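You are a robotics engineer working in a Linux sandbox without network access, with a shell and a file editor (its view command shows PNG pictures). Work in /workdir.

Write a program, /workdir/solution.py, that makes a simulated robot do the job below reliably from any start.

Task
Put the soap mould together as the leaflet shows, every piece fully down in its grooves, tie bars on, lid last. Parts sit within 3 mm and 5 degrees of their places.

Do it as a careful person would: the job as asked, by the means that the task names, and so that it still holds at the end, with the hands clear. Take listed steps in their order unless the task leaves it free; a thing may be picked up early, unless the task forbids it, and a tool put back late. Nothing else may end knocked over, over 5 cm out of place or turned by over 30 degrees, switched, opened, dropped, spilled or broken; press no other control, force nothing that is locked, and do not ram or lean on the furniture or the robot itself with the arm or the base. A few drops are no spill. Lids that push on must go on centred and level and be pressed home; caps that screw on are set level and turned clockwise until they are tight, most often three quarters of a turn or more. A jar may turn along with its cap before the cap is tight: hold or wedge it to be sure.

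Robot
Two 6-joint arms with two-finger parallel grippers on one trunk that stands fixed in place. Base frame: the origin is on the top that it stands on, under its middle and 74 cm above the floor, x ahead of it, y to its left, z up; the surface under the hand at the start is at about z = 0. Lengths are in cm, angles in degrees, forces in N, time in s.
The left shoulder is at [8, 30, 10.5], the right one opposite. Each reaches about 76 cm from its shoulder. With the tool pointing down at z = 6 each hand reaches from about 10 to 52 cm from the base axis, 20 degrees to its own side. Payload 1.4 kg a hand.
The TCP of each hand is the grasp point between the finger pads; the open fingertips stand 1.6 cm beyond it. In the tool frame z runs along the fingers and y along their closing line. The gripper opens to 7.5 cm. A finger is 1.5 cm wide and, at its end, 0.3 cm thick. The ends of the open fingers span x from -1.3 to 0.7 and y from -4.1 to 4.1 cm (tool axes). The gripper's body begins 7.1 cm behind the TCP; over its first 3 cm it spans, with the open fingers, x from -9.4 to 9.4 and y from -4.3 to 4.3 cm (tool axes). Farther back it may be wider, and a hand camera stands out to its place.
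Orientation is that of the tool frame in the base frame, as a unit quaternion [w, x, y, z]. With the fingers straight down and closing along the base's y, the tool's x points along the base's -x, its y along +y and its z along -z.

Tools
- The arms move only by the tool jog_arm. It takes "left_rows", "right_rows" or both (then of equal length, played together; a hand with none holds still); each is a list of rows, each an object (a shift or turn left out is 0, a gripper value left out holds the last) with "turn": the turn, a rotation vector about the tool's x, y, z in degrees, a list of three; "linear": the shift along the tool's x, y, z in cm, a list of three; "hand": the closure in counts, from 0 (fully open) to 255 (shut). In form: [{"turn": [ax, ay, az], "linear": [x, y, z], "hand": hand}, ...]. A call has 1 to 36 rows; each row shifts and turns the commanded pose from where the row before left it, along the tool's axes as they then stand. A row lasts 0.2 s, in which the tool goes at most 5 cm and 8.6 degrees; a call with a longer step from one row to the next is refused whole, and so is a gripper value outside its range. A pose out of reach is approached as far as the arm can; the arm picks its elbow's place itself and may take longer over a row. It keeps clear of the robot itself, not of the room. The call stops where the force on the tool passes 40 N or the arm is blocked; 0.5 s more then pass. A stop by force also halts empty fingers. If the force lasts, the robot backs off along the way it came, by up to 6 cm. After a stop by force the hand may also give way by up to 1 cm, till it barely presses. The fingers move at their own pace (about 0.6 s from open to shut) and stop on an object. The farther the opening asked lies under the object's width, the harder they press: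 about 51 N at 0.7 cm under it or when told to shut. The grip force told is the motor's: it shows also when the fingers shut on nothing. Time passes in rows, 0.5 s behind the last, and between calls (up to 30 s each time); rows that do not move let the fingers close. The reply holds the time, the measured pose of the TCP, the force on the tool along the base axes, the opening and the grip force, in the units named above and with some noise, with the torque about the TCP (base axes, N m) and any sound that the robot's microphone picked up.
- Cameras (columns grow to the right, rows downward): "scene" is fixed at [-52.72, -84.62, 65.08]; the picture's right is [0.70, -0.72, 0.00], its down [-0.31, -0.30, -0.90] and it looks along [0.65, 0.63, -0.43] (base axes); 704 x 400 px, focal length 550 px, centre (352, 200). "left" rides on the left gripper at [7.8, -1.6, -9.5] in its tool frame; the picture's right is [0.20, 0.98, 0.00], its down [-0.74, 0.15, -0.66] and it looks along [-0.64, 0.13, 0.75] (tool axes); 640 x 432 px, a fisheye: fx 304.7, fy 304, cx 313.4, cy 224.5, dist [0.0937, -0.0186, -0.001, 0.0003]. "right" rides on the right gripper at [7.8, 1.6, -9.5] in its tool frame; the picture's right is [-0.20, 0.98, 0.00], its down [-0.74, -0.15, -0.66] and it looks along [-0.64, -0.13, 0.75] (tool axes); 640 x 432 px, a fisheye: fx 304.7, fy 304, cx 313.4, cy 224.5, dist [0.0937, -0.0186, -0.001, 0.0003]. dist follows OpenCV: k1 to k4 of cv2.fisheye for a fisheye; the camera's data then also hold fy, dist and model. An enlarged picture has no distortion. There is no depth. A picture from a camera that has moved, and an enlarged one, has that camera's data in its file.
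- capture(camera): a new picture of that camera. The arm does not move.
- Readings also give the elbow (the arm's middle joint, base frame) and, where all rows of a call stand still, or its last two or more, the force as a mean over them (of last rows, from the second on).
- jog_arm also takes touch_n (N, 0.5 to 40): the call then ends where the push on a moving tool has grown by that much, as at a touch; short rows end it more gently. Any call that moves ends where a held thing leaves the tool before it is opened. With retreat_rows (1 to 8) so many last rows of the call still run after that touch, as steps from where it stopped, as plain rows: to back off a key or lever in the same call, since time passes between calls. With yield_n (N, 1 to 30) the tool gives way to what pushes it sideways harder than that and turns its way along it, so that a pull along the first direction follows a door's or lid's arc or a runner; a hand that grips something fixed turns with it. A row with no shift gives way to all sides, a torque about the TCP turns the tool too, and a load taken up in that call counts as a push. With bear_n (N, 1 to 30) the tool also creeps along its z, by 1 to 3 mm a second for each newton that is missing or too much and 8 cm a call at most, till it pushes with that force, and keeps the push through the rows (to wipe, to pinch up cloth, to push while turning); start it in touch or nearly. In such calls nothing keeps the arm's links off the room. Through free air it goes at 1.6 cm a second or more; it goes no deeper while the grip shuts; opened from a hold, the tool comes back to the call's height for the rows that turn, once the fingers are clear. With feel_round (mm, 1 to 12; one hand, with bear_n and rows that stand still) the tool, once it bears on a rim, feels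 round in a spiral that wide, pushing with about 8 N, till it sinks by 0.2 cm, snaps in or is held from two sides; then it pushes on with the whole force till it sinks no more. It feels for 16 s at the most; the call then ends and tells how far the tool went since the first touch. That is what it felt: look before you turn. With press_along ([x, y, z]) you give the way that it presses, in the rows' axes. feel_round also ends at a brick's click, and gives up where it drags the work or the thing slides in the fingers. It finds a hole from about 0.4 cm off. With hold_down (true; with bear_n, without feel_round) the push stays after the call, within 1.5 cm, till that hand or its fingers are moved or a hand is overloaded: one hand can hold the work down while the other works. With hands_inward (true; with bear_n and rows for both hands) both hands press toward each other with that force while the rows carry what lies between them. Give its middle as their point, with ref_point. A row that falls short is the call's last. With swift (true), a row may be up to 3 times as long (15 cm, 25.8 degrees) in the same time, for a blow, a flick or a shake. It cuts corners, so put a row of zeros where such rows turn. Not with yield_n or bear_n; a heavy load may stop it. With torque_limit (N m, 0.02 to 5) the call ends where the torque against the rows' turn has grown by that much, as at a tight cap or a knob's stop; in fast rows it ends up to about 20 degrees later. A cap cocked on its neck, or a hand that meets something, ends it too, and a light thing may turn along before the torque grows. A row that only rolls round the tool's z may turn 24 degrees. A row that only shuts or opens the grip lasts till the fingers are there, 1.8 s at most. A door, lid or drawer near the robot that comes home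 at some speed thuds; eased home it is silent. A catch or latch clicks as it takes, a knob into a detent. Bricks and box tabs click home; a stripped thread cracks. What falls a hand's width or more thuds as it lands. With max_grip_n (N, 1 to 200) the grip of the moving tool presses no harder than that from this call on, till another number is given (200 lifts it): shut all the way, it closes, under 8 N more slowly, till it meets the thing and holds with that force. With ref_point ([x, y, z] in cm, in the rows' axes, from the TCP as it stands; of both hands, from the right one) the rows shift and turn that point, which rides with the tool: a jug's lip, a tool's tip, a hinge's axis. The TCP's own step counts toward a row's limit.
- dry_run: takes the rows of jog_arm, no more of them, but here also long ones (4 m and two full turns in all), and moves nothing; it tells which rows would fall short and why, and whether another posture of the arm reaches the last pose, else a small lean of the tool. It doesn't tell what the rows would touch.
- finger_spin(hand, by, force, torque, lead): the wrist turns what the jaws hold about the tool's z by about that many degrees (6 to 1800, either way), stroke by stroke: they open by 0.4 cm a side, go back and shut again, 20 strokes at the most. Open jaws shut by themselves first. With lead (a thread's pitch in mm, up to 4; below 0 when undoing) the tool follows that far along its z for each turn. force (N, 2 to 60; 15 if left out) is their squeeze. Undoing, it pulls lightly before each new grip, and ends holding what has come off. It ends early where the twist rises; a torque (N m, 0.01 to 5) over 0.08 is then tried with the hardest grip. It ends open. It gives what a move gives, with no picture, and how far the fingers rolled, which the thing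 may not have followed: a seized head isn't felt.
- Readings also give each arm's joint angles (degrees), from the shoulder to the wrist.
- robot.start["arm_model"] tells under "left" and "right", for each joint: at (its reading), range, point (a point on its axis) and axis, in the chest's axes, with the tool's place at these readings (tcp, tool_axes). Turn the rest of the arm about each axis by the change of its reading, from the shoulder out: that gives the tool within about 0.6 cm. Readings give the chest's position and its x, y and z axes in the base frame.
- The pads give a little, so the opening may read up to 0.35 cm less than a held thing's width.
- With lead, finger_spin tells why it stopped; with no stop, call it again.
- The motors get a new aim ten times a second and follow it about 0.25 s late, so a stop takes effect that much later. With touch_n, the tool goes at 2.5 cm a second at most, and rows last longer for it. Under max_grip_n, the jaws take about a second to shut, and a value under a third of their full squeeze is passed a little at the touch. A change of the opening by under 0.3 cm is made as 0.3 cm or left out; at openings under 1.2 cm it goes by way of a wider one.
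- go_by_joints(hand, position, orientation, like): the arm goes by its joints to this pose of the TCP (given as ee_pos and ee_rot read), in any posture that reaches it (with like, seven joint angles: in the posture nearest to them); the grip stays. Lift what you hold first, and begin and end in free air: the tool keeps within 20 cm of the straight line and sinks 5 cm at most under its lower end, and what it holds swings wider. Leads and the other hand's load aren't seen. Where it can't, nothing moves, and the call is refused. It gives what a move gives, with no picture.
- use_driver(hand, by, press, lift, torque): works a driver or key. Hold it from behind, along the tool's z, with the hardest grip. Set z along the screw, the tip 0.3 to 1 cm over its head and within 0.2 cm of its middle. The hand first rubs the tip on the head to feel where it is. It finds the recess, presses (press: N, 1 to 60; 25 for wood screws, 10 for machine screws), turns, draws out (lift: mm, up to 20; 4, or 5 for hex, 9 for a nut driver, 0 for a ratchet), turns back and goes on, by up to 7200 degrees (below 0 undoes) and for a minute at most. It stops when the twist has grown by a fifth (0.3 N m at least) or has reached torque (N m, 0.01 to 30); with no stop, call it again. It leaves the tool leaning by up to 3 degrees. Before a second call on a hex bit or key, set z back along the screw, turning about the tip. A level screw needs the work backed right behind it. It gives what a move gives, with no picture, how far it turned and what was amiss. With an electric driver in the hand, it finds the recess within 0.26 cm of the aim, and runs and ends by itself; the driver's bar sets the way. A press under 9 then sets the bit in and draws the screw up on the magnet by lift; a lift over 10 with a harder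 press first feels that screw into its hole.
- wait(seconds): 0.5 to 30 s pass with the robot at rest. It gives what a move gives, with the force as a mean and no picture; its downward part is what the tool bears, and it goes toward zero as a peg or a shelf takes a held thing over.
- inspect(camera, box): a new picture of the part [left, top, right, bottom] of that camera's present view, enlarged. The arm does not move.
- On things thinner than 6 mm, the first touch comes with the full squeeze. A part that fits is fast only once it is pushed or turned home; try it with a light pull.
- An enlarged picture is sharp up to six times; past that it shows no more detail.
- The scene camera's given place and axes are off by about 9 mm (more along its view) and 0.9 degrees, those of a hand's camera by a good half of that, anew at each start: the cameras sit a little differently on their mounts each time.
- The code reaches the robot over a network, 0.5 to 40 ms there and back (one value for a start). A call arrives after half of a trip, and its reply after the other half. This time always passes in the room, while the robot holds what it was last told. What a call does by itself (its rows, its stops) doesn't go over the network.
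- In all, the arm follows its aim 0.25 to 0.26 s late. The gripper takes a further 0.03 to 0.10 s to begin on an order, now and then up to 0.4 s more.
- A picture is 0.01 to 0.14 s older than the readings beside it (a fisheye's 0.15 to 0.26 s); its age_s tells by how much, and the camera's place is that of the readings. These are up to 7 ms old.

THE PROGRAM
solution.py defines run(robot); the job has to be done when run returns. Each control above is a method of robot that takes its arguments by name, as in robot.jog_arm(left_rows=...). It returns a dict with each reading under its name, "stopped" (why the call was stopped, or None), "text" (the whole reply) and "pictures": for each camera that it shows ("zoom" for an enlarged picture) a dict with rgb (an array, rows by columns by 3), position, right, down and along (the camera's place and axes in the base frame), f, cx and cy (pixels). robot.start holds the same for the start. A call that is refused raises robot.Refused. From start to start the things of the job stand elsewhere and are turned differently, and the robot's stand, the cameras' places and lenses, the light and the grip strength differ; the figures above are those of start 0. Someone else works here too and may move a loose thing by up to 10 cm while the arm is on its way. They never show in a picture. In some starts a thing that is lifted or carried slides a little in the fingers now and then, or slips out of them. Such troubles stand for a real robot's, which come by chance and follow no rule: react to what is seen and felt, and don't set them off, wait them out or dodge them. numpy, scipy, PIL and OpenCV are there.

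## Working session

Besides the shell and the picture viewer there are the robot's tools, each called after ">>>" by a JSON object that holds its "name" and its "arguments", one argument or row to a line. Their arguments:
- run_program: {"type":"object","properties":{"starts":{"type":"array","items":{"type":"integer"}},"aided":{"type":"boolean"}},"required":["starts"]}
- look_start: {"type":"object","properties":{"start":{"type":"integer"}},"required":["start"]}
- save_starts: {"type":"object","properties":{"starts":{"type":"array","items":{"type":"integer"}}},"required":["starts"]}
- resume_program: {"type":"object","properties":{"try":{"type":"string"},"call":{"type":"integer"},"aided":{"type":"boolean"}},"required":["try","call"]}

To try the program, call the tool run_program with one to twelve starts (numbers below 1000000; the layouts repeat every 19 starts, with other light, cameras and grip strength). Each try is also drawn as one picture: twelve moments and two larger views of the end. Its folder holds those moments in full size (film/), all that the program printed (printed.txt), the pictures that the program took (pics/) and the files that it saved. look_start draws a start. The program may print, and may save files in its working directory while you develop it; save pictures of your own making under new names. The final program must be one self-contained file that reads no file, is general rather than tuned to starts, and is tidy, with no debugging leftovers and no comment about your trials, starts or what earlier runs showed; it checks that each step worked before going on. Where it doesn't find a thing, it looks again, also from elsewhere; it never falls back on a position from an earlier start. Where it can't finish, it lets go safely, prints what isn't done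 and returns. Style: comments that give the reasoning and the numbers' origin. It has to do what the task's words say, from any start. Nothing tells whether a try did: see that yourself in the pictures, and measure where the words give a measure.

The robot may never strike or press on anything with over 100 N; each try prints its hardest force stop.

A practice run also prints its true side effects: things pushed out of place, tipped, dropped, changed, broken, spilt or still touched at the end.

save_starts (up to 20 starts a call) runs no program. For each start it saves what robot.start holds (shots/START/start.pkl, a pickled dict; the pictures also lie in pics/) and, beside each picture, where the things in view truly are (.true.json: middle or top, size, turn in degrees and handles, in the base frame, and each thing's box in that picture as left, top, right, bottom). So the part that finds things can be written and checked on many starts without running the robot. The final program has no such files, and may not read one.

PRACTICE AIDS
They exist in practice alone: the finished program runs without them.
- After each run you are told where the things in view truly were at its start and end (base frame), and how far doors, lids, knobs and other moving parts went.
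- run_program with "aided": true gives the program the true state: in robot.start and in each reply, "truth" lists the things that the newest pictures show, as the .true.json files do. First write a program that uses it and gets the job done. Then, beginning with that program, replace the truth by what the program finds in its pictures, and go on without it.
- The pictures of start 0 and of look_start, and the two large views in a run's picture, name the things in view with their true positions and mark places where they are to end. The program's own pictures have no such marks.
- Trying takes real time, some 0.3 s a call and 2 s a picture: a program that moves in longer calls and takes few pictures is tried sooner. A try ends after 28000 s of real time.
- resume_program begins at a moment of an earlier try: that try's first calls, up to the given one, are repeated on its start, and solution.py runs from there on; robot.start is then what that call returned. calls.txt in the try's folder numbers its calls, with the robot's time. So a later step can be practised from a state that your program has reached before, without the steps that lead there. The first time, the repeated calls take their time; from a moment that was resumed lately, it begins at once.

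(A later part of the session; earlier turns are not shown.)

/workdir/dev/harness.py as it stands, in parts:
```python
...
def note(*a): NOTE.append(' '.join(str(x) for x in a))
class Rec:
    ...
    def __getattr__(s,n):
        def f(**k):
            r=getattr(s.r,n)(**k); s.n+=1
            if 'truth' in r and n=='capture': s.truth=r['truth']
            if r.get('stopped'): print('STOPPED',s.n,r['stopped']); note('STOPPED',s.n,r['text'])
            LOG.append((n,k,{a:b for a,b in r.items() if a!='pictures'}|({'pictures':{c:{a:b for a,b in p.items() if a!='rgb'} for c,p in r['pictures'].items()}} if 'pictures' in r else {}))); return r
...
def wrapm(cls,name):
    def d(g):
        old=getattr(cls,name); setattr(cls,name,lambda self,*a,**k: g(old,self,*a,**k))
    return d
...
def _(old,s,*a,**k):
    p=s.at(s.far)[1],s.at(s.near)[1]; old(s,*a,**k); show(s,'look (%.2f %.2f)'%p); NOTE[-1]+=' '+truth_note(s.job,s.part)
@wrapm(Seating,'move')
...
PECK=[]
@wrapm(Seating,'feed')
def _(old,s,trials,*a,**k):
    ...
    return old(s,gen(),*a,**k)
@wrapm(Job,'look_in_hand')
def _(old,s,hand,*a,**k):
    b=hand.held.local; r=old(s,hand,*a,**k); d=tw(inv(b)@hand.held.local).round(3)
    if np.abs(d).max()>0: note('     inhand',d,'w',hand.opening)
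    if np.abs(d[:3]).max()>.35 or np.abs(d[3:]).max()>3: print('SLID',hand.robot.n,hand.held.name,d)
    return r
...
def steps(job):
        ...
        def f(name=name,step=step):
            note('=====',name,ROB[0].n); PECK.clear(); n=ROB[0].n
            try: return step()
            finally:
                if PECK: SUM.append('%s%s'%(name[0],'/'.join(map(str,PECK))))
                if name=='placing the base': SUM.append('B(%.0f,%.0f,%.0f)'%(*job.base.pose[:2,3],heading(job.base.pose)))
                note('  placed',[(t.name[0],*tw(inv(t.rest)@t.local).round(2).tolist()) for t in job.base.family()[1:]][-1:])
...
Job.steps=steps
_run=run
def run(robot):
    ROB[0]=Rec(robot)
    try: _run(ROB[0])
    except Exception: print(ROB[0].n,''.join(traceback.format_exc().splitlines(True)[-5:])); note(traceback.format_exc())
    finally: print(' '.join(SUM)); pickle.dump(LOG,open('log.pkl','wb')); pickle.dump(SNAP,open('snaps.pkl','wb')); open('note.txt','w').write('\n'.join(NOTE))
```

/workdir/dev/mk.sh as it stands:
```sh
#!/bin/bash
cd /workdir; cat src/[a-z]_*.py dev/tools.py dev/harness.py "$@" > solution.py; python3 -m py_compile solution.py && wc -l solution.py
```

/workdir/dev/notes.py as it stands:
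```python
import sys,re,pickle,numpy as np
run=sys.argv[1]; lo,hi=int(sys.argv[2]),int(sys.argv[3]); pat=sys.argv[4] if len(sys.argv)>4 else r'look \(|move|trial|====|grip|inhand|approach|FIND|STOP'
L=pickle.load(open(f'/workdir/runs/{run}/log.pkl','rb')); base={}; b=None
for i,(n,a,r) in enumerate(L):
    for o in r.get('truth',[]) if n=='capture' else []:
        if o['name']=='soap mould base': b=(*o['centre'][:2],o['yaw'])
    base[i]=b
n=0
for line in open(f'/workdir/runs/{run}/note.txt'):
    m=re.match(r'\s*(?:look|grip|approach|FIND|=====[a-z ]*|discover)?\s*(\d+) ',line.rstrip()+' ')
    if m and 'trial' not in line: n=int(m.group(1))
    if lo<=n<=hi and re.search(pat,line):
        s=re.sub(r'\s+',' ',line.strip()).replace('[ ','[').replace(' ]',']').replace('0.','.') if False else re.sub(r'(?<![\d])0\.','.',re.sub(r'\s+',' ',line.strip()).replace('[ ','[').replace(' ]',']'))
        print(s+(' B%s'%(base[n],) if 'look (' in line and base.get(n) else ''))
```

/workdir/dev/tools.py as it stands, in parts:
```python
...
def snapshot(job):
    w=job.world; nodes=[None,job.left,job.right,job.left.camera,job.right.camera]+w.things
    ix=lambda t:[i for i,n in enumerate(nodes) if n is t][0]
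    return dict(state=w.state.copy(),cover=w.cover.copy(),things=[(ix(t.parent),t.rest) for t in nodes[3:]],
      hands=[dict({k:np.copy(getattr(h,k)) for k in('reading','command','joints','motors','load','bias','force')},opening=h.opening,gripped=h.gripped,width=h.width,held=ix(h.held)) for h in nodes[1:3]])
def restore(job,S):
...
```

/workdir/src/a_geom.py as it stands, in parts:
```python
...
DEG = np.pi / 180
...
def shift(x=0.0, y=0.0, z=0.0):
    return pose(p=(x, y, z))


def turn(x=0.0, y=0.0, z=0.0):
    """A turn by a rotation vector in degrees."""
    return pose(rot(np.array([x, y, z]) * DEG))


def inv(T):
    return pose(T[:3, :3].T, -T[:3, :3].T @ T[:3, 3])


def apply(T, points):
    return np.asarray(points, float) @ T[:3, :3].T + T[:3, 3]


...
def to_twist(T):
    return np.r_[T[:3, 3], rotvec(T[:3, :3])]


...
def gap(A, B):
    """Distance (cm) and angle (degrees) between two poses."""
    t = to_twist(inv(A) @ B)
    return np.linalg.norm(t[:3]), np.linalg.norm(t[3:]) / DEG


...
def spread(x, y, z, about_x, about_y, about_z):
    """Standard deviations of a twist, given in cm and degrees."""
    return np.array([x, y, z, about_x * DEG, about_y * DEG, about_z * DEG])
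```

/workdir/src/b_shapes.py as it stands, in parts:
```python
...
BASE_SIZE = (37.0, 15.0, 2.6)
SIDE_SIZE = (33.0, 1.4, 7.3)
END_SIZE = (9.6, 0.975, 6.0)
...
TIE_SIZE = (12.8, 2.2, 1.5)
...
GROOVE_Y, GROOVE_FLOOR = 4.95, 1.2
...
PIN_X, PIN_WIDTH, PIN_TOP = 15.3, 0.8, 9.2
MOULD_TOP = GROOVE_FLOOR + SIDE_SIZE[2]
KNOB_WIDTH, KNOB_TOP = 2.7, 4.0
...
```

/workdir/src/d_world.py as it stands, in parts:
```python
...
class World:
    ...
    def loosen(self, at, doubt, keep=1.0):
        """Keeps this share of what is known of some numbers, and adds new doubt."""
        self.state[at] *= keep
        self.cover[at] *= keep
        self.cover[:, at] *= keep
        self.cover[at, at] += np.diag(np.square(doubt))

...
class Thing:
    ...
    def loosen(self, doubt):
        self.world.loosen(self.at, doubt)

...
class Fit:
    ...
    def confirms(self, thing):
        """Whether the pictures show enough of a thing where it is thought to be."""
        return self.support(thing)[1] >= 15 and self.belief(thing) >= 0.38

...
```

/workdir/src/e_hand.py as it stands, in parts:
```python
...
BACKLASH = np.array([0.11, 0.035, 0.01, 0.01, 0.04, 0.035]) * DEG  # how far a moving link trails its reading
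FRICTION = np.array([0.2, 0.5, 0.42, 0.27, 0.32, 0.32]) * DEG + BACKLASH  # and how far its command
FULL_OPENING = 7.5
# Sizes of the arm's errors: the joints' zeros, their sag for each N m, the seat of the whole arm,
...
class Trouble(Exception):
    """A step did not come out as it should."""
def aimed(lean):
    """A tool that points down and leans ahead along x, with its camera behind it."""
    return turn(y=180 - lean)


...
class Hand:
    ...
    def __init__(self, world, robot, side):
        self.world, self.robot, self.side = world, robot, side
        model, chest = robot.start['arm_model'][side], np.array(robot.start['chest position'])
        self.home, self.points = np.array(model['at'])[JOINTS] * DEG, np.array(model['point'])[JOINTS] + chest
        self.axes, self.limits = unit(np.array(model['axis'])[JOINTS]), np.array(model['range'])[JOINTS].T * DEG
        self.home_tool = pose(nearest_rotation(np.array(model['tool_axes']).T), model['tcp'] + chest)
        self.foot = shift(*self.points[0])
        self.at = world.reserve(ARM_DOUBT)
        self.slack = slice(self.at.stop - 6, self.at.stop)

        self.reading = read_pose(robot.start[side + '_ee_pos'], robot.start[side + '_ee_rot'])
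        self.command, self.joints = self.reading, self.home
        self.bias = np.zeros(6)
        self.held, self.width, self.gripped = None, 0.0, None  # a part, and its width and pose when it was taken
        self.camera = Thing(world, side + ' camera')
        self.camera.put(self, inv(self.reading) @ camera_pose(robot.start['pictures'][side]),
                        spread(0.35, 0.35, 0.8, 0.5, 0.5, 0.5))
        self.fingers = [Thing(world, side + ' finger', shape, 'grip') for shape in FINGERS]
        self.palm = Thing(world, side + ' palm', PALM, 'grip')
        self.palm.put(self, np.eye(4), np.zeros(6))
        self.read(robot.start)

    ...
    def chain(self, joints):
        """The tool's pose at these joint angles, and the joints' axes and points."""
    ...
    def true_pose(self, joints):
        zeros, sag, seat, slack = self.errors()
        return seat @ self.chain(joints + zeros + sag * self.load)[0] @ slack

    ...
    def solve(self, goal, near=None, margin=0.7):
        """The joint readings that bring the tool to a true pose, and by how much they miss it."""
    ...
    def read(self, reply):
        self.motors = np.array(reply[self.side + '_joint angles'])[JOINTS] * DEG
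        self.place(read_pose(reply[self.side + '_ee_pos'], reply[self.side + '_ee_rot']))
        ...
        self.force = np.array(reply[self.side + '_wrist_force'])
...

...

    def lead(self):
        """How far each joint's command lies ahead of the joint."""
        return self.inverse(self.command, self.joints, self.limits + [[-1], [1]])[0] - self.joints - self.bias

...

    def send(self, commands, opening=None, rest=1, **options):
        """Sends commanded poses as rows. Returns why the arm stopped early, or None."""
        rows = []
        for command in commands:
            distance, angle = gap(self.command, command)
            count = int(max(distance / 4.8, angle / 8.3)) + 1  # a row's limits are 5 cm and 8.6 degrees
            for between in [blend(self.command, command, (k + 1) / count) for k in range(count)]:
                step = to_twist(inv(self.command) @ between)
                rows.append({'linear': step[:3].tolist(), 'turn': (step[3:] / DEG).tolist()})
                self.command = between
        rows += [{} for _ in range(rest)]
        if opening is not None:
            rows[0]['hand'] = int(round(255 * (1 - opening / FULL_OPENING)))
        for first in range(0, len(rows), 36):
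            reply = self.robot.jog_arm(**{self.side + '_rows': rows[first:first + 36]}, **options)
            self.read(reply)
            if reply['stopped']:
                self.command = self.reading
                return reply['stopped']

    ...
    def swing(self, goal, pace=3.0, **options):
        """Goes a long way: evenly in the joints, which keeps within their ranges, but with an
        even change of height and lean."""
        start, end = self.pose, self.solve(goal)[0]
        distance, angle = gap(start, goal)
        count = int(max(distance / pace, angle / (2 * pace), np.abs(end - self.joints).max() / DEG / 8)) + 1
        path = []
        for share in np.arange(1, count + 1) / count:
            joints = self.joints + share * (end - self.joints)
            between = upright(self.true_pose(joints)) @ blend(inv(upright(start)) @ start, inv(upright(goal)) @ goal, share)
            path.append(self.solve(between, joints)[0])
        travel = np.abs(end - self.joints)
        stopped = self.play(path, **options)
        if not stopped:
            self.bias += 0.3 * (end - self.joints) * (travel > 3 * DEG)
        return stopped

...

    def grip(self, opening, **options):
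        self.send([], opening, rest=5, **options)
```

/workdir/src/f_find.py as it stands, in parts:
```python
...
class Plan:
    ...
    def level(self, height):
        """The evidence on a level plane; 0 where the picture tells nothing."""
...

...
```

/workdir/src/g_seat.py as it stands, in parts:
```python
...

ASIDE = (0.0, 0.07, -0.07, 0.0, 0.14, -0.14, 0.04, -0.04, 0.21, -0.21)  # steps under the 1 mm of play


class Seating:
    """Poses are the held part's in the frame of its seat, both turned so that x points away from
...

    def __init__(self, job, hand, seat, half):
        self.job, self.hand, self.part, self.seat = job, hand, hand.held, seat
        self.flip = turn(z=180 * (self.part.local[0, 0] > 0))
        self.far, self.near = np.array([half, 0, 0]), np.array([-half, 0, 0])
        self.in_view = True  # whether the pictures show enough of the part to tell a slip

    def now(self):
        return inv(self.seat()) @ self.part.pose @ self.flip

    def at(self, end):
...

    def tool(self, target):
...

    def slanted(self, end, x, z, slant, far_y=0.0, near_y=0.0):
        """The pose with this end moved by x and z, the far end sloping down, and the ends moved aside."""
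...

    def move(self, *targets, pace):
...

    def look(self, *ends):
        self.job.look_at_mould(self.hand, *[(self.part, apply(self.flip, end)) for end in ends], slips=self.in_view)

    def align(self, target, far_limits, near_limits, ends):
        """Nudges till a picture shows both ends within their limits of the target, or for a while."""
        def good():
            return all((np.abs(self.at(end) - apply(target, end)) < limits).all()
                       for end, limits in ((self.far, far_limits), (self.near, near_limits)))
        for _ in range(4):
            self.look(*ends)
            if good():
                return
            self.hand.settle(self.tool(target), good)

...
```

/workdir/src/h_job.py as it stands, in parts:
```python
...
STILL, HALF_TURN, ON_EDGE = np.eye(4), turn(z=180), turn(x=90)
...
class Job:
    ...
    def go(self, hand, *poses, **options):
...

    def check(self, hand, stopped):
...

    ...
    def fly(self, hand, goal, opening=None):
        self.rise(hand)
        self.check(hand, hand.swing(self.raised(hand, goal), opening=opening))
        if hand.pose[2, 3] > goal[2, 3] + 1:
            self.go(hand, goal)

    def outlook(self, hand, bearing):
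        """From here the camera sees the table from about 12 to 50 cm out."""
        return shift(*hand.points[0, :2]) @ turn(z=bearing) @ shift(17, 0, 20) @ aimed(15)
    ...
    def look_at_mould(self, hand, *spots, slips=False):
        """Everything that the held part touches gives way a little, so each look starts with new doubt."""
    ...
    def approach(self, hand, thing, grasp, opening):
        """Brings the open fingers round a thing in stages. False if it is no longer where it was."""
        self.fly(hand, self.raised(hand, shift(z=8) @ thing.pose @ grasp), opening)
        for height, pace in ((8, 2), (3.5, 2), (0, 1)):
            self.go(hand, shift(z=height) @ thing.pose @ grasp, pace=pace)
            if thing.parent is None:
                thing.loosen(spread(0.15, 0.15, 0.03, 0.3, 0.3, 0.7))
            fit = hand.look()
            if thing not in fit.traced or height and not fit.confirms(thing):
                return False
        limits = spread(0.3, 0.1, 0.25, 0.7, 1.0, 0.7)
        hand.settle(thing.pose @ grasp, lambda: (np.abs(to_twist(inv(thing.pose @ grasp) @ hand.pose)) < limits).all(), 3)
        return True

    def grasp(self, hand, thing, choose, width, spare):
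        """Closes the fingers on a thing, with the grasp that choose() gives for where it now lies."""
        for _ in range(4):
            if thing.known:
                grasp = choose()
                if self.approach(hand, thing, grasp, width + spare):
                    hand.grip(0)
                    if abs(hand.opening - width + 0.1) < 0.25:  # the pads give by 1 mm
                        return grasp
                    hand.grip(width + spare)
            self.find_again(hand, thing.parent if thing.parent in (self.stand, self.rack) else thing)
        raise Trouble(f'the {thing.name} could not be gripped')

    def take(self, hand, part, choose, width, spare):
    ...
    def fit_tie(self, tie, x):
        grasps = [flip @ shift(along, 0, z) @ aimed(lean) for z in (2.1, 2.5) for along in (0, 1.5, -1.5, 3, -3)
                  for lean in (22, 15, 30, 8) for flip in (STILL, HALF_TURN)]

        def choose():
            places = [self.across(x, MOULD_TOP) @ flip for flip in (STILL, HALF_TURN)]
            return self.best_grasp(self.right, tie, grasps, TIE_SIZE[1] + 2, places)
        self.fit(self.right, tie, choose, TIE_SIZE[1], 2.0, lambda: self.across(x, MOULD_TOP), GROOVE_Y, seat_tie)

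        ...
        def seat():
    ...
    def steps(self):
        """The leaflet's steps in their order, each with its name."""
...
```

```bash
cd /workdir; mkdir -p old/v016; cp src/*.py old/v016/; python3 - <<'E'
import re
def sub(f,a,b,cnt=1):
    s=open(f).read(); assert a in s,(f,a); open(f,'w').write(s.replace(a,b,cnt))
def between(f,a,b,new):
    s=open(f).read(); i=s.index(a); j=s.index(b,i); open(f,'w').write(s[:i]+new+s[j:])
sub('src/b_shapes.py','MOULD_TOP = GROOVE_FLOOR + SIDE_SIZE[2]','MOULD_TOP = BASE_SIZE[2] + END_SIZE[2]')
f='src/e_hand.py'
sub(f,"FRICTION = np.array([0.2, 0.5, 0.42, 0.27, 0.32, 0.32]) * DEG + BACKLASH  # and how far its command\n",
"""DEAD_BAND = 0.2 * DEG  # how far the first joint's link trails its command, at least
FIRST_JOINT, LAST_JOINT = np.eye(6)[[0, 5]]
# The first joint follows small steps; the others stick and then jump by half a degree. So a
# correction uses the first of these sets of joints that will do.
JOINT_SETS = np.array([[1, 0, 0, 0, 0, 0], [1, 0, 0, 0, 0, 1], [1, 1, 1, 1, 0, 0], [1, 1, 1, 1, 0, 1], [1, 1, 1, 1, 1, 1]])
""")
sub(f,"        self.bias = np.zeros(6)\n","        self.lead, self.trail = 0.0, np.eye(4)  # what the command has beyond the tool: in the first joint, and else\n")
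between(f,"    def lead(self):","    def send(",'''    def trim(self):
        """Learns what friction and sag now keep the tool from its command. This is for free air only."""
        here = self.chain(self.joints + self.lead * FIRST_JOINT)[0]
        if gap(here, self.command)[0] > 2.5:  # too much for friction: the robot has cut the command short
            self.command = here
        self.trail = inv(here) @ self.command

    def play(self, path, opening=None, **options):
        """Moves through joint readings, a row each."""
        rows = []
        for last, joints in zip([self.joints, *path], path):
            self.lead = np.clip(self.lead + 10 * (joints[0] - last[0]), -DEAD_BAND, DEAD_BAND)
            rows.append(self.chain(joints + self.lead * FIRST_JOINT)[0] @ self.trail)
        return self.send(rows, opening, **options)

''')
between(f,"        travel = np.abs(end - self.joints)","    def grip(",'''        return self.play(path, **options)

    def hop(self, joints, moved=JOINT_SETS[-1]):
        """Goes to these readings from 1 cm above, and with the last joint from one side. Friction
        then holds the joints back alike each time, and as it will when the tool is lowered."""
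        above = self.solve(shift(z=1) @ self.true_pose(joints), joints)[0]
        detour = moved * ((above - joints) * [0, 1, 1, 1, 0, 0] - 1.2 * DEG * LAST_JOINT)
        return self.play([joints + share * detour for share in (1, 1, 0.5, 0)] if detour.any() else [joints])

    def steer(self, errors, tries=5):
        """Corrects the pose in free air till all of errors(pose of the tool) are under 1."""
        for _ in range(tries):
            now = errors(self.pose)
            if np.abs(now).max() < 1:
                break
            slope = np.array([errors(self.true_pose(self.joints + 1e-3 * e)) - now for e in np.eye(6)]).T / 1e-3
            for moved in JOINT_SETS:
                step = np.linalg.solve((slope * moved).T @ (slope * moved) + 100 * np.eye(6), -now @ slope * moved)
                if np.abs(now + slope @ step).max() < 0.95:
                    break
            self.trim()
            self.hop(np.clip(self.joints + step, *self.limits), moved)
        self.trim()

    def relax(self):
        """Stops pushing against whatever the hand has met."""
        self.play([self.joints])

''')

f='src/h_job.py'
sub(f,"""            self.go(hand, goal)

    def outlook""","""            self.go(hand, goal)
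        hand.trim()

    def outlook""")
between(f,"        for height, pace in ((8, 2)","    def grasp(",'''        for height, pace in ((8, 2), (3.5, 2), (0, 1)):
            goal = shift(z=height) @ thing.pose @ grasp
            self.go(hand, goal, pace=pace)
            if gap(hand.pose, goal)[0] > 1.2:  # more than friction explains: the fingers have met something
                return False
            hand.trim()
            if thing.parent is None:
                thing.loosen(spread(0.15, 0.15, 0.03, 0.3, 0.3, 0.7))
            fit = hand.look()
            if thing not in fit.traced or height and not fit.confirms(thing):
                return False
        hand.steer(lambda tool: to_twist(inv(thing.pose @ grasp) @ tool) / spread(0.35, 0.15, 0.3, 1.2, 1.5, 1.2), 3)
        return True

''')
sub(f,"""        for _ in range(4):
            if not hand.held:
                self.take(hand, part, choose, width, spare)
            seating = Seating(self, hand, seat, half)""","""        for attempt in range(4):
            if not hand.held:
                self.take(hand, part, choose, width, spare)
            seating = Seating(self, hand, seat, half, attempt)""")
sub(f,"""grasps = [flip @ shift(along, 0, z) @ aimed(lean) for z in (2.1, 2.5) for along in (0, 1.5, -1.5, 3, -3)
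                  for lean in (22, 15, 30, 8) for flip in (STILL, HALF_TURN)]""","""grasps = [flip @ shift(along, 0, z) @ aimed(lean) for along in (0, -1.5, -3, 1.5) for z in (2.1, 2.5)
                  for lean in (20, 14, 28, 8) for flip in (STILL, HALF_TURN)]""")

f='src/g_seat.py'
s=open(f).read()
s=s.replace("ASIDE = (0.0, 0.07, -0.07, 0.0, 0.14, -0.14, 0.04, -0.04, 0.21, -0.21)  # steps under the 1 mm of play\n\n\n","\n")
s=s.replace("def __init__(self, job, hand, seat, half):\n        self.job, self.hand, self.part, self.seat = job, hand, hand.held, seat","def __init__(self, job, hand, seat, half, attempt):\n        self.job, self.hand, self.part, self.seat, self.attempt = job, hand, hand.held, seat, attempt")
s=s.replace("""    def now(self):
        return inv(self.seat()) @ self.part.pose @ self.flip
""","""    def now(self, tool=None):
        return inv(self.seat()) @ (self.hand.pose if tool is None else tool) @ self.part.local @ self.flip
""")
s=s[:s.index("    def align(")]+'''    def arrive(self, height):
        self.job.fly(self.hand, self.tool(height))
        self.look()

    def align(self, target, far_limits, near_limits, ends=()):
        """Corrects till a picture shows both ends within their limits of the target, or for a while."""
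        def errors(tool):
            now = self.now(tool)
            off = apply(now, [self.far, self.near]) - apply(target, [self.far, self.near])
            return np.r_[(off / [far_limits, near_limits]).ravel(), now[2, 1] / (1.3 * DEG)]
        self.hand.steer(lambda tool: errors(tool) / 1.5, 3)
        for _ in range(4):
            self.look(*ends)
            done = np.abs(errors(self.hand.pose)).max() < 1
            self.hand.steer(errors)
            if done:
                return

    def hover(self, target):
        self.job.check(self.hand, self.hand.hop(self.hand.solve(self.tool(target), self.hand.joints)[0]))

    def sinks(self, *steps):
        """Lowers the part from where it is, and tells whether it followed. In free air it does
        within 3 mm; each step is long enough to leave it over 7 mm behind if it is blocked."""
        start = self.now()
        self.move(*[step @ start for step in steps], pace=0.4)
        return (self.now() - steps[-1] @ start)[2, 3] < 0.5

    def down(self):
        """Lowers a part that has entered, in steps. It is led 3 mm too far, which the soft arm turns into a few newtons."""
        for wiggle in (0.0, 1.5, -1.5):
            height = self.now()[2, 3]
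            for z in np.linspace(height, -0.3, int(max(height, 0) / 1.8) + 2)[1:]:
                self.move(shift(z=z) @ turn(y=wiggle), pace=0.5)
                if self.now()[2, 3] > z + 0.8:
                    break
            else:
                return
            self.move(shift(z=0.5) @ self.now(), pace=0.3)


def seat_side(seating):
    """The far corner goes into the groove short of its end. Sliding it up to that end brings the
    near corner over the groove, and the walls guide the lower edge as it comes level."""
    s, rim = seating, BASE_SIZE[2] - GROOVE_FLOOR
    s.arrive(s.slanted(s.far, -0.8, rim + 4, 4))
    for y in (0, 0.06, -0.06, 0, 0.12, -0.12, 0.18, -0.18):  # steps under the 1 mm of play
        above = s.slanted(s.far, -0.8, rim + 0.7, 4, y, y)
        s.hover(above)
        s.align(above, (0.4, 0.035, 0.3), (0.4, 0.15, 0.6))
        if s.sinks(shift(z=-rim - 0.5)):
            break
    else:
        raise Trouble('the side would not go into its groove')
    for push in (0.3, 0.6, 0.9):
        s.move(s.slanted(s.far, push, 0.2, 4), s.slanted(s.far, push, 0.1, 1), s.slanted(s.far, 0.1, -0.2, 0), pace=0.3)
        s.look()
        if s.at(s.near)[2] < rim - 0.5:
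            return
        s.move(s.slanted(s.far, 0.0, 0.0, 4), pace=0.4)
    raise Trouble('the side would not go into its groove')


def seat_plate(seating):
    """The far corner goes into its slot first. The loose far side then leans away by up to 5 mm,
    which leaves the near corner a wide way in, 3 mm short of its slot's bottom."""
    s, rim = seating, MOULD_TOP - BASE_SIZE[2]
    s.arrive(shift(z=rim + 3))
    # A corner that was too far back may have sunk beside the side, so a new attempt begins farther ahead.
    for x, y in ((0, 0), (0, 0.07), (-0.25, -0.07), (-0.25, 0.03), (-0.1, 0.14), (-0.1, -0.14), (-0.45, 0)):
        above = s.slanted(s.far, x - 0.2 + 0.2 * (s.attempt % 2), rim + 0.5, 10, y, y)
        s.hover(above)
        s.align(above, (0.13, 0.04, 0.25), (0.3, 0.1, 0.5), [s.far])
        if s.sinks(shift(z=-1.1), shift(0.3 - x, 0, -1.65)):
            break
    else:
        raise Trouble(f'the {s.part.name} would not go into the far slot')
    s.in_view, far_y = False, y
    for k, (x, y) in enumerate(((0, 0), (0, 0.07), (0.25, -0.07), (0.4, 0.02), (0.25, 0.14), (0.25, -0.14))):
        above = s.slanted(s.near, x + 0.25, rim + 0.5, 10, far_y, y)
        if k:
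            s.hover(above)
        s.align(above, (1.0, 0.1, 0.7), (1.0, 0.04, 0.4))
        if s.sinks(shift(z=-1.5)):
            s.move(s.slanted(s.near, 0.1, rim - 2.2, 0), pace=0.4)
            return
    raise Trouble(f'the {s.part.name} would not go into the near slot')


def seat_tie(seating):
    """The pins' chamfers catch a hole from 2 mm off, so the bar goes onto both at once."""
    s, rim = seating, GROOVE_FLOOR + PIN_TOP - MOULD_TOP
    s.arrive(shift(z=rim + 3))
    for x, y in ((0, 0), (-0.2, 0), (0.2, 0), (0, 0.15), (0, -0.15), (-0.4, 0), (0.4, 0)):
        above = shift(x, y, rim + 0.5)
        s.hover(above)
        s.align(above, (0.1, 0.07, 0.3), (0.1, 0.07, 0.3))
        if s.sinks(shift(z=-1.6)):
            return
    raise Trouble('the tie bar would not go onto its pins')


def seat_lid(seating):
    """The tie bars leave the lid 3 mm at each end; below them it is lined up once more."""
    s, rim = seating, TIE_SIZE[2]
    s.arrive(shift(z=rim + 3))
    for x in (0, 0.25, -0.25):
        above = shift(x, 0, rim + 0.6)
        s.hover(above)
        s.align(above, (0.12, 0.12, 0.4), (0.12, 0.12, 0.4))
        if s.sinks(shift(z=-rim - 0.1)):
            s.align(shift(z=0.5), (0.12, 0.12, 0.4), (0.12, 0.12, 0.4))
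            return
    raise Trouble('the lid would not go between the tie bars')
'''
open(f,'w').write(s)

f='dev/harness.py'
between(f,"@wrapm(Seating,'feed')","@wrapm(Job,'look_in_hand')",'''@wrapm(Seating,'sinks')
def _(old,s,*a,**k):
    b=s.now(); r=old(s,*a,**k); PECK.append('+' if r else '-'); note('  trial',r,'lag %.2f'%(s.now()-a[-1]@b)[2,3]); return r
@wrapm(Hand,'hop')
def _(old,h,j,moved=JOINT_SETS[-1]):
    b=h.joints.copy(); r=old(h,j,moved); note('       hop',h.robot.n,moved,((j-b)/DEG).round(2),'miss',((h.joints-j)/DEG).round(2)); return r
''')
sub(f,"'/'.join(map(str,PECK))","''.join(PECK)+str(ROB[0].n-n)")
sub(f,"    return old(s,hand,*a,**k)" if False else "print('SLID'","print('SLID'")
sub('dev/tools.py',"'load','bias','force'","'load','lead','trail','force'")
E
grep -n "bias\|settle\|FRICTION" src/*.py; dev/mk.sh
```

```text
src/c_vision.py:129:        # The edge's place is where the plain (not the relative) change peaks: that has no bias to the dark.
1678 solution.py
```

```bash
cd /workdir; cat > dev/ed.py <<'E'
def sub(f,a,b,cnt=1):
    s=open(f).read(); assert a in s,(f,a); open(f,'w').write(s.replace(a,b,cnt))
def between(f,a,b,new):
    s=open(f).read(); i=s.index(a); j=s.index(b,i) if b else len(s); open(f,'w').write(s[:i]+new+s[j:])
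E
python3 - <<'E'
exec(open('dev/ed.py').read())
f='src/g_seat.py'
between(f,"    def sinks(","    def down(",'''    def sinks(self, end, *steps):
        """Lowers the part from where it is, and tells whether this end followed. In free air it does
        within 3 mm; the steps are long enough to leave it over 7 mm behind if it is blocked."""
        targets = [step @ self.now() for step in steps]
        self.move(*targets, pace=0.4)
        limit = apply(targets[-1], end)[2] + 0.5
        if self.at(end)[2] < limit:
            self.look()  # the readings don't show it if the part has turned in the fingers
        return self.at(end)[2] < limit

''')
sub(f,"s.sinks(shift(z=-rim - 0.5))","s.sinks(s.far, shift(z=-rim - 0.5))")
sub(f,"s.sinks(shift(z=-1.1)","s.sinks(s.far, shift(z=-1.1)")
sub(f,"s.sinks(shift(z=-1.5))","s.sinks(s.near, shift(z=-1.5))")
sub(f,"s.sinks(shift(z=-1.6))","s.sinks(s.middle, shift(z=-1.6))")
sub(f,"s.sinks(shift(z=-rim - 0.1))","s.sinks(s.middle, shift(z=-rim - 0.1))")
sub(f,"self.far, self.near = np.array([half, 0, 0]), np.array([-half, 0, 0])","self.far, self.middle, self.near = np.outer([half, 0, -half], [1, 0, 0])")
sub(f,"to tell a slip\n","to tell a slip\n        self.seen = None  # the command at the last look\n")
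sub(f,"""        self.job.look_at_mould(self.hand, *[(self.part, apply(self.flip, end)) for end in ends], slips=self.in_view)
""","""        if self.seen is not self.hand.command:
            self.seen = self.hand.command
            self.job.look_at_mould(self.hand, *[(self.part, apply(self.flip, end)) for end in ends], slips=self.in_view)
""")
f='dev/harness.py'
sub(f,"(s.now()-a[-1]@b)[2,3]","(s.at(a[0])-apply(a[-1]@b,a[0]))[2]")
sub(f,"    p=s.at(s.far)[1]","    if s.seen is s.hand.command: return\n    p=s.at(s.far)[1]")
sub(f,"_run=run\n","""_run=run
CAP=[1200]
class Cap(BaseException): pass
""")
sub(f,"            r=getattr(s.r,n)(**k); s.n+=1\n","            if s.n>=CAP[0]: raise Cap()\n            r=getattr(s.r,n)(**k); s.n+=1\n")
sub(f,"    except Exception:","    except (Exception,Cap):")
E
dev/mk.sh
```

```text
1688 solution.py
```

>>> {"name": "run_program", "arguments": {
  "starts": [22,39],
  "aided": true
}}

```text
start 22: the program ran to its end; ended at 735 s after 645 calls; force stops 0; side effects: none; picture: runs/019_start22/film.png
truly, at the start (base frame, cm): soap mould base middle [25.8, 6.7, 1.3], turned -31.0 degrees; grooved side middle [39.3, 54.1, 6.0], turned 8.0 degrees; grooved side middle [40.1, 48.6, 6.0], turned -172.0 degrees; mould lid middle [40.3, 37.6, 3.4], turned -1.0 degrees; end board middle [50.0, -20.7, 4.4], turned 1.0 degrees; end board middle [45.4, -20.8, 4.4], turned 1.0 degrees; divider middle [40.8, -20.9, 4.2], turned 1.0 degrees; divider middle [36.2, -21.0, 4.2], turned 1.0 degrees; divider middle [31.6, -21.1, 4.2], turned 1.0 degrees; divider middle [27.0, -21.2, 4.2], turned 1.0 degrees; divider middle [22.4, -21.3, 4.2], turned 1.0 degrees; tie bar middle [26.2, -38.3, 2.0], turned 41.0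 degrees; tie bar middle [42.1, -35.5, 2.2], turned -120.0 degrees; soap mould dividers board middle [36.1, -26.0, 1.5], turned -89.0 degrees; soap mould sides board middle [40.7, 44.2, 1.5], turned -82.0 degrees; leaflet middle [64.5, 7.0, 13.3], turned -90.0 degrees
truly, at the end (base frame, cm): soap mould base middle [25.8, 6.7, 1.3], turned -31.0 degrees; grooved side middle [28.3, 10.9, 5.8], turned -31.0 degrees; grooved side middle [23.2, 2.5, 5.8], turned 149.0 degrees; mould lid middle [41.6, 38.7, 3.4], turned -1.0 degrees; end board middle [37.3, -0.2, 5.6], turned -31.0 degrees; end board middle [14.1, 13.6, 5.6], turned -32.0 degrees; divider middle [33.3, 2.2, 5.4], turned -32.0 degrees; divider middle [29.6, 4.5, 5.4], turned -32.0 degrees; divider middle [25.7, 6.7, 5.4], turned -32.0 degrees; divider middle [22.0, 8.9, 5.4], turned -32.0 degrees; divider middle [18.2, 11.2, 5.4], turned -32.0 degrees; tie bar middle [12.7, 14.5, 9.4], turned 148.0 degrees; tie bar middle [38.9, -1.1, 9.4], turned -32.0 degrees; soap mould sides board middle [40.7, 44.2, 1.5], turned -82.0 degrees; soap mould dividers board middle [36.1, -26.0, 1.5], turned -89.0 degrees; leaflet middle [64.5, 7.0, 13.3], turned -90.0 degrees
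SLID 57 side [ 0.12 -0.02 -0.67 -0.19 -0.74  0.13]
SLID 282 divider [ 0.35  0.03 -0.59  0.21 -3.77  0.07]
Trying again: the divider would not go into the far slot
FIND 606 lid
FIND 618 lid
FIND 630 lid
FIND 642 lid
645   File "solution.py", line 1359, in take
    grasp = self.grasp(hand, part, choose, width, spare)
  File "solution.py", line 1356, in grasp
    raise Trouble(f'the {thing.name} could not be gripped')
<run_path>.Trouble: the lid could not be gripped

B(26,6,-33) s+31 s+32 e-++64 e++42 d++43 d++46 d++60 d-------++167 d++37 t+26 t+35

start 39: the program ran to its end; ended at 702 s after 599 calls; force stops 0; side effects: none; picture: runs/019_start39/film.png
truly, at the start (base frame, cm): soap mould base middle [29.2, 5.2, 1.3], turned 22.0 degrees; grooved side middle [41.6, 53.4, 6.0], turned 5.0 degrees; grooved side middle [42.1, 47.9, 6.0], turned -175.0 degrees; mould lid middle [43.1, 37.6, 3.4], turned 5.0 degrees; end board middle [50.2, -21.7, 4.4], turned 3.0 degrees; end board middle [45.6, -22.0, 4.4], turned 3.0 degrees; divider middle [41.0, -22.2, 4.2], turned 3.0 degrees; divider middle [36.4, -22.5, 4.2], turned 3.0 degrees; divider middle [31.8, -22.8, 4.2], turned 3.0 degrees; divider middle [27.2, -23.0, 4.2], turned 3.0 degrees; divider middle [22.6, -23.3, 4.2], turned 3.0 degrees; tie bar middle [33.4, -36.3, 2.2], turned -153.0 degrees; tie bar middle [51.5, -36.2, 2.2], turned -39.0 degrees; soap mould dividers board middle [36.5, -27.5, 1.5], turned -87.0 degrees; soap mould sides board middle [42.5, 43.4, 1.5], turned -85.0 degrees; leaflet middle [64.5, 7.0, 13.3], turned -90.0 degrees
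truly, at the end (base frame, cm): soap mould base middle [27.3, 5.3, 1.3], turned -34.0 degrees; grooved side middle [30.1, 9.3, 5.8], turned -34.0 degrees; grooved side middle [24.4, 1.2, 5.8], turned 146.0 degrees; mould lid middle [41.2, 40.1, 3.4], turned 5.0 degrees; end board middle [38.4, -2.4, 5.6], turned -35.0 degrees; divider middle [34.6, 0.3, 5.4], turned -35.0 degrees; tie bar middle [14.7, 14.0, 9.4], turned -35.0 degrees; tie bar middle [39.9, -3.4, 9.4], turned -35.0 degrees; soap mould sides board middle [42.5, 43.4, 1.5], turned -85.0 degrees; soap mould dividers board middle [36.5, -27.5, 1.5], turned -87.0 degrees; leaflet middle [64.5, 7.0, 13.3], turned -90.0 degrees
FIND 149 rack
Trying again: the divider would not go into the far slot
FIND 564 lid
FIND 572 lid
FIND 584 lid
FIND 596 lid
599   File "solution.py", line 1359, in take
    grasp = self.grasp(hand, part, choose, width, spare)
  File "solution.py", line 1356, in grasp
    raise Trouble(f'the {thing.name} could not be gripped')
<run_path>.Trouble: the lid could not be gripped

B(27,6,-33) s+30 s+31 e++37 e++51 d++46 d++46 d++35 d-------++142 d++34 t+29 t+25
```

```bash
cd /workdir; awk '/===== lid/{p=1} p' runs/019_start22/note.txt | cut -c1-170 | head -32; echo; awk '/===== lid/{p=1} p' runs/019_start39/note.txt | cut -c1-170 | head -24
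```

```text
===== lid 597
     look 600 left 0.83 438 inn [-0.06 -0.01  0.05  0.26  0.14 -0.12] chi 3.3 
     look 602 left 0.82 324 inn [-0.01 -0.03  0.02  0.12 -0.01  0.  ] chi 1.8 
     look 604 left 0.72 289 inn [ 0.03  0.01  0.01  0.02  0.05 -0.05] chi 1.4 
  approach 604 lid True [-0.02 -0.03  0.04  0.06  0.53  0.  ] grasp [0. 0. 3.] 130
  grip 605 (0,) 2.89 58.0
  grip 606 (5.7,) 5.68 0.0
FIND 606 lid
     look 609 left 0.76 178 inn [ 0.14 -0.21 -0.05 -0.31 -0.13 -0.08] chi 3.1 
  discover 609 lid True [41.66 36.03  1.7 ] -4 [ 0.01 -0.    1.  ]
     look 612 left 0.83 431 inn [-0.03  0.02  0.09  0.24  0.11 -0.18] chi 3.7 
     look 614 left 0.81 329 inn [-0.02 -0.02 -0.02  0.03  0.08 -0.06] chi 1.6 
     look 616 left 0.73 298 inn [ 0.04 -0.06  0.04  0.02  0.01 -0.12] chi 2.5 
  approach 616 lid True [-0.21  0.14 -0.12  0.43  0.39  0.22] grasp [0. 0. 3.] 130
  grip 617 (0,) 2.89 58.0
  grip 618 (5.7,) 5.69 0.0
FIND 618 lid
     look 621 left 0.78 177 inn [ 0.1  -0.17 -0.04 -0.28 -0.25  0.  ] chi 2.7 
  discover 621 lid True [41.85 36.15  1.71] -4 [ 0.01 -0.    1.  ]
     look 624 left 0.82 430 inn [-0.02  0.01  0.06  0.11  0.14 -0.12] chi 3.3 
     look 626 left 0.81 324 inn [ 0.02 -0.04 -0.02  0.    0.08  0.01] chi 2.1 
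     look 628 left 0.71 301 inn [-0.01 -0.06  0.05 -0.01 -0.03 -0.06] chi 1.6 
  approach 628 lid True [-0.11 -0.03  0.08  0.49  0.19  0.4 ] grasp [0. 0. 3.] 130
  grip 629 (0,) 2.87 57.9
  grip 630 (5.7,) 5.67 0.0
FIND 630 lid
     look 633 left 0.76 182 inn [ 0.11 -0.18 -0.06 -0.29 -0.18  0.02] chi 2.8 
  discover 633 lid True [42.55 36.68  1.7 ] -4 [ 0.01 -0.    1.  ]
     look 636 left 0.82 444 inn [-0.01  0.03  0.05  0.25  0.12 -0.15] chi 3.4 
     look 638 left 0.83 339 inn [ 0.01 -0.02 -0.01  0.04 -0.03 -0.06] chi 1.6 
     look 640 left 0.73 303 inn [ 0.04  0.04  0.04  0.03 -0.13 -0.04] chi 2.3 
  approach 640 lid True [-0.19  0.01  0.19  0.42  0.09  0.4 ] grasp [0. 0. 3.] 130

===== lid 555
     look 558 left 0.77 395 inn [-0.1   0.16 -0.05  0.2   0.18 -0.01] chi 3.0 
     look 560 left 0.80 330 inn [ 0.05  0.04  0.05  0.02 -0.22 -0.09] chi 2.0 
     look 562 left 0.96 189 inn [ 0.    0.04  0.02  0.05 -0.02 -0.13] chi 1.4 ['base']
  approach 562 lid True [-0.19 -0.12  0.14  0.1   0.04  0.03] grasp [0. 0. 3.] 130
  grip 563 (0,) 2.89 59.2
  grip 564 (5.7,) 5.7 0.0
FIND 564 lid
     look 567 left 0.91 159 inn [ 0.06 -0.19 -0.06 -0.32 -0.26  0.06] chi 2.9 
  discover 567 lid True [42.26 37.49  1.7 ] 6 [ 0. -0.  1.]
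     look 570 left 0.78 396 inn [-0.06  0.11 -0.04  0.11  0.24 -0.07] chi 2.9 
     look 572 left 0.85 111 inn [ 0.09 -0.02  0.    0.05 -0.13 -0.03] chi 2.0 ['base', 'lid']
  approach 572 lid False [-0.95  0.05 -3.24  0.2   0.06  0.25] grasp [0. 0. 3.] 130
FIND 572 lid
     look 575 left 0.90 153 inn [-0.04 -0.25  0.01 -0.2  -0.23  0.07] chi 3.5 
  discover 575 lid True [40.18 39.76  1.71] 5 [0.   0.01 1.  ]
     look 578 left 0.80 471 inn [ 0.04  0.14 -0.04  0.08  0.16 -0.05] chi 3.8 
     look 580 left 0.81 419 inn [-0.05 -0.03 -0.    0.04 -0.09 -0.07] chi 2.4 
     look 582 left 0.95 283 inn [-0.    0.02  0.05 -0.03 -0.08 -0.04] chi 2.1 ['base']
  approach 582 lid True [-0.12  0.05 -0.02  0.43  0.02  0.08] grasp [0. 0. 3.] 130
  grip 583 (0,) 2.86 58.2
  grip 584 (5.7,) 5.67 0.1
FIND 584 lid
     look 587 left 0.83 184 inn [-0.02 -0.2  -0.02 -0.31 -0.03  0.08] chi 2.5 
```

```bash
cd /workdir; grep -n "=====" runs/019_start22/note.txt runs/019_start39/note.txt | awk -F: '{print $3}' | tr '\n' ' '; echo; python3 dev/notes.py 019_start22 328 470 'look \(|trial|inhand' | cut -c1-150 | head -40
```

```text
===== finding the parts 0 ===== placing the base 11 ===== side 11 ===== side 42 ===== clearing the left hand 74 ===== end board 75 ===== end board 139 ===== divider 181 ===== divider 224 ===== divider 270 ===== divider 330 ===== divider 497 ===== tie bar 534 ===== tie bar 560 ===== clearing the right hand 595 ===== lid 597 ===== finding the parts 0 ===== placing the base 10 ===== side 46 ===== side 76 ===== clearing the left hand 107 ===== end board 109 ===== end board 146 ===== divider 197 ===== divider 243 ===== divider 289 ===== divider 324 ===== divider 466 ===== tie bar 500 ===== tie bar 529 ===== clearing the right hand 554 ===== lid 555 
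345 look (.24 .12) far [.15 .22 9.41] near [.15 .08 9.41] roll .2 F [. -.9 -.3] tilt [-.5 1.1] ERR [. -.1 -.05] tilt 1/0 B(25.8, 6.7, -31.0)
350 look (.04 .07) far [-.35 -.01 6.1] near [-.17 .07 7.94] roll .2 F [-.2 -.6 .3] tilt [-.5 1.] ERR [.05 -.02 .01] tilt 12/11 B(25.8, 6.7, -31.0)
355 look (-.01 .07) far [-.17 .05 6.44] near [-.01 .12 8.18] roll .2 F [.8 2.2 .4] tilt [-.5 1.1] ERR [.04 .02 .] tilt 11/10 B(25.8, 6.7, -31.0)
358 look (-.02 .07) far [-.15 .05 6.39] near [. .12 8.1] roll .2 F [1. 1.9 .4] tilt [-.4 1.1] ERR [.04 .03 -.06] tilt 11/10 B(25.8, 6.7, -31.0)
361 look (.01 .10) far [-.21 .04 6.35] near [-.05 .13 8.07] roll .3 F [1.2 1.8 .6] tilt [-.4 1.1] ERR [.05 -.02 .] tilt 11/10 B(25.8, 6.7, -31.0)
trial False lag .52
370 look (.07 .07) far [-.3 -.01 6.5] near [-.14 -.03 8.23] roll -.0 F [.8 1.5 1.] tilt [-.4 1.1] ERR [.09 -.02 -.04] tilt 11/10 B(25.8, 6.7, -31.0)
377 look (.11 .09) far [-.3 .19 6.37] near [-.14 .15 8.09] roll .1 F [1.4 1.6 1.5] tilt [-.4 1.1] ERR [.12 -. -.08] tilt 11/10 B(25.8, 6.7, -31.0)
380 look (.07 .06) far [-.3 .16 6.37] near [-.15 .13 8.09] roll .0 F [1.9 1.9 .1] tilt [-.4 1.1] ERR [.06 -.06 -.08] tilt 11/10 B(25.8, 6.7, -31.0)
383 look (.09 .10) far [-.31 .15 6.37] near [-.15 .13 8.09] roll .0 F [1.2 1.4 .8] tilt [-.4 1.1] ERR [.01 .01 -.07] tilt 11/10 B(25.8, 6.7, -31.0)
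trial False lag .58
391 look (.02 -.01) far [-.47 -.06 6.61] near [-.33 -.08 8.25] roll -.1 F [-1.1 -1.2 -.4] tilt [-.3 1.1] ERR [.11 -.01 -.07] tilt 10/10 B(25.8, 6.7, -
trial False lag .73
396 look (.04 .07) far [-.51 -.02 6.46] near [-.36 .01 8.15] roll .1 F [.7 1.7 1.3] tilt [-.3 1.3] ERR [.09 .1 .1] tilt 11/10 B(25.8, 6.7, -31.0)
399 look (.02 .04) far [-.63 .01 6.3] near [-.47 .03 8.03] roll .1 F [.6 .5 .6] tilt [-.3 1.] ERR [.07 .03 -.04] tilt 11/10 B(25.8, 6.7, -31.0)
402 look (.06 .07) far [-.38 .1 6.5] near [-.24 .09 8.15] roll .1 F [.6 .6 .7] tilt [-.4 1.1] ERR [.09 .06 -.08] tilt 10/10 B(25.8, 6.7, -31.0)
406 look (-.01 .02) far [-.37 .11 6.5] near [-.23 .11 8.14] roll .2 F [-.1 .9 -.2] tilt [-.4 1.1] ERR [.08 .07 -.08] tilt 10/10 B(25.8, 6.7, -31.0)
trial False lag .52
415 look (.10 .06) far [-.26 .06 6.48] near [-.12 -. 8.11] roll -.0 F [1.1 .9 .7] tilt [-.5 1.1] ERR [.11 .04 -.01] tilt 10/10 B(25.8, 6.7, -31.0)
422 look (.14 .12) far [-.25 .3 6.47] near [-.11 .25 8.11] roll .1 F [.6 .8 -1.] tilt [-.5 1.2] ERR [.1 .06 -.01] tilt 10/10 B(25.8, 6.7, -31.0)
429 look (.21 .19) far [-.34 .1 6.44] near [-.19 .09 8.11] roll .1 F [-1.4 -1.2 -.2] tilt [-.4 1.2] ERR [.06 -.04 -.03] tilt 10/10 B(25.8, 6.7, -31.0)
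434 look (.12 .10) far [-.31 .21 6.49] near [-.16 .16 8.14] roll .0 F [-.4 -.2 .7] tilt [-.4 1.1] ERR [.04 .05 -.09] tilt 10/10 B(25.8, 6.7, -31.0)
trial False lag 1.16
440 look (-.12 -.18) far [-.25 -.05 6.79] near [-.11 -.14 8.41] roll .2 F [.4 .8 .8] tilt [-.4 1.2] ERR [.02 .02 .] tilt 10/10 B(25.8, 6.7, -31.0)
444 look (-.16 -.19) far [-.26 -.24 6.6] near [-.11 -.27 8.29] roll .2 F [-.2 -.7 .] tilt [-.4 1.2] ERR [.1 -.02 -.06] tilt 11/10 B(25.8, 6.7, -31.0)
448 look (-.14 -.18) far [-.27 -.11 6.4] near [-.12 -.19 8.1] roll .2 F [.4 -.3 1.] tilt [-.3 1.1] ERR [.1 .04 -.05] tilt 11/10 B(25.8, 6.7, -31.0)
trial False lag .53
453 look (.05 .05) far [-.65 .12 6.49] near [-.5 .11 8.19] roll .3 F [.7 1. .9] tilt [-.5 1.4] ERR [.07 .01 .03] tilt 11/10 B(25.8, 6.7, -31.0)
458 look (.04 .05) far [-.72 .11 6.43] near [-.56 .11 8.13] roll .3 F [1. 2.3 .7] tilt [-.5 1.1] ERR [.07 -.04 -.02] tilt 11/10 B(25.8, 6.7, -31.0)
461 look (.01 .04) far [-.71 -.01 6.44] near [-.56 .02 8.14] roll .3 F [.3 1.8 .] tilt [-.5 1.] ERR [.04 -. -.02] tilt 11/10 B(25.8, 6.7, -31.0)
trial False lag .53
466 look (-.21 -.10) far [-.12 -.3 8.88] near [-.12 -.22 8.91] roll -.1 F [1.9 1.2 .9] tilt [-.5 1.3] ERR [.12 -.08 -.07] tilt 1/0 B(25.8, 6.7, -31.0)
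470 look (-.02 -.12) far [.12 -.02 6.69] near [.25 -.12 8.28] roll .1 F [.5 .5 .2] tilt [-.5 1.2] ERR [.12 -.02 -.02] tilt 10/10 B(25.8, 6.7, -31.0)
```

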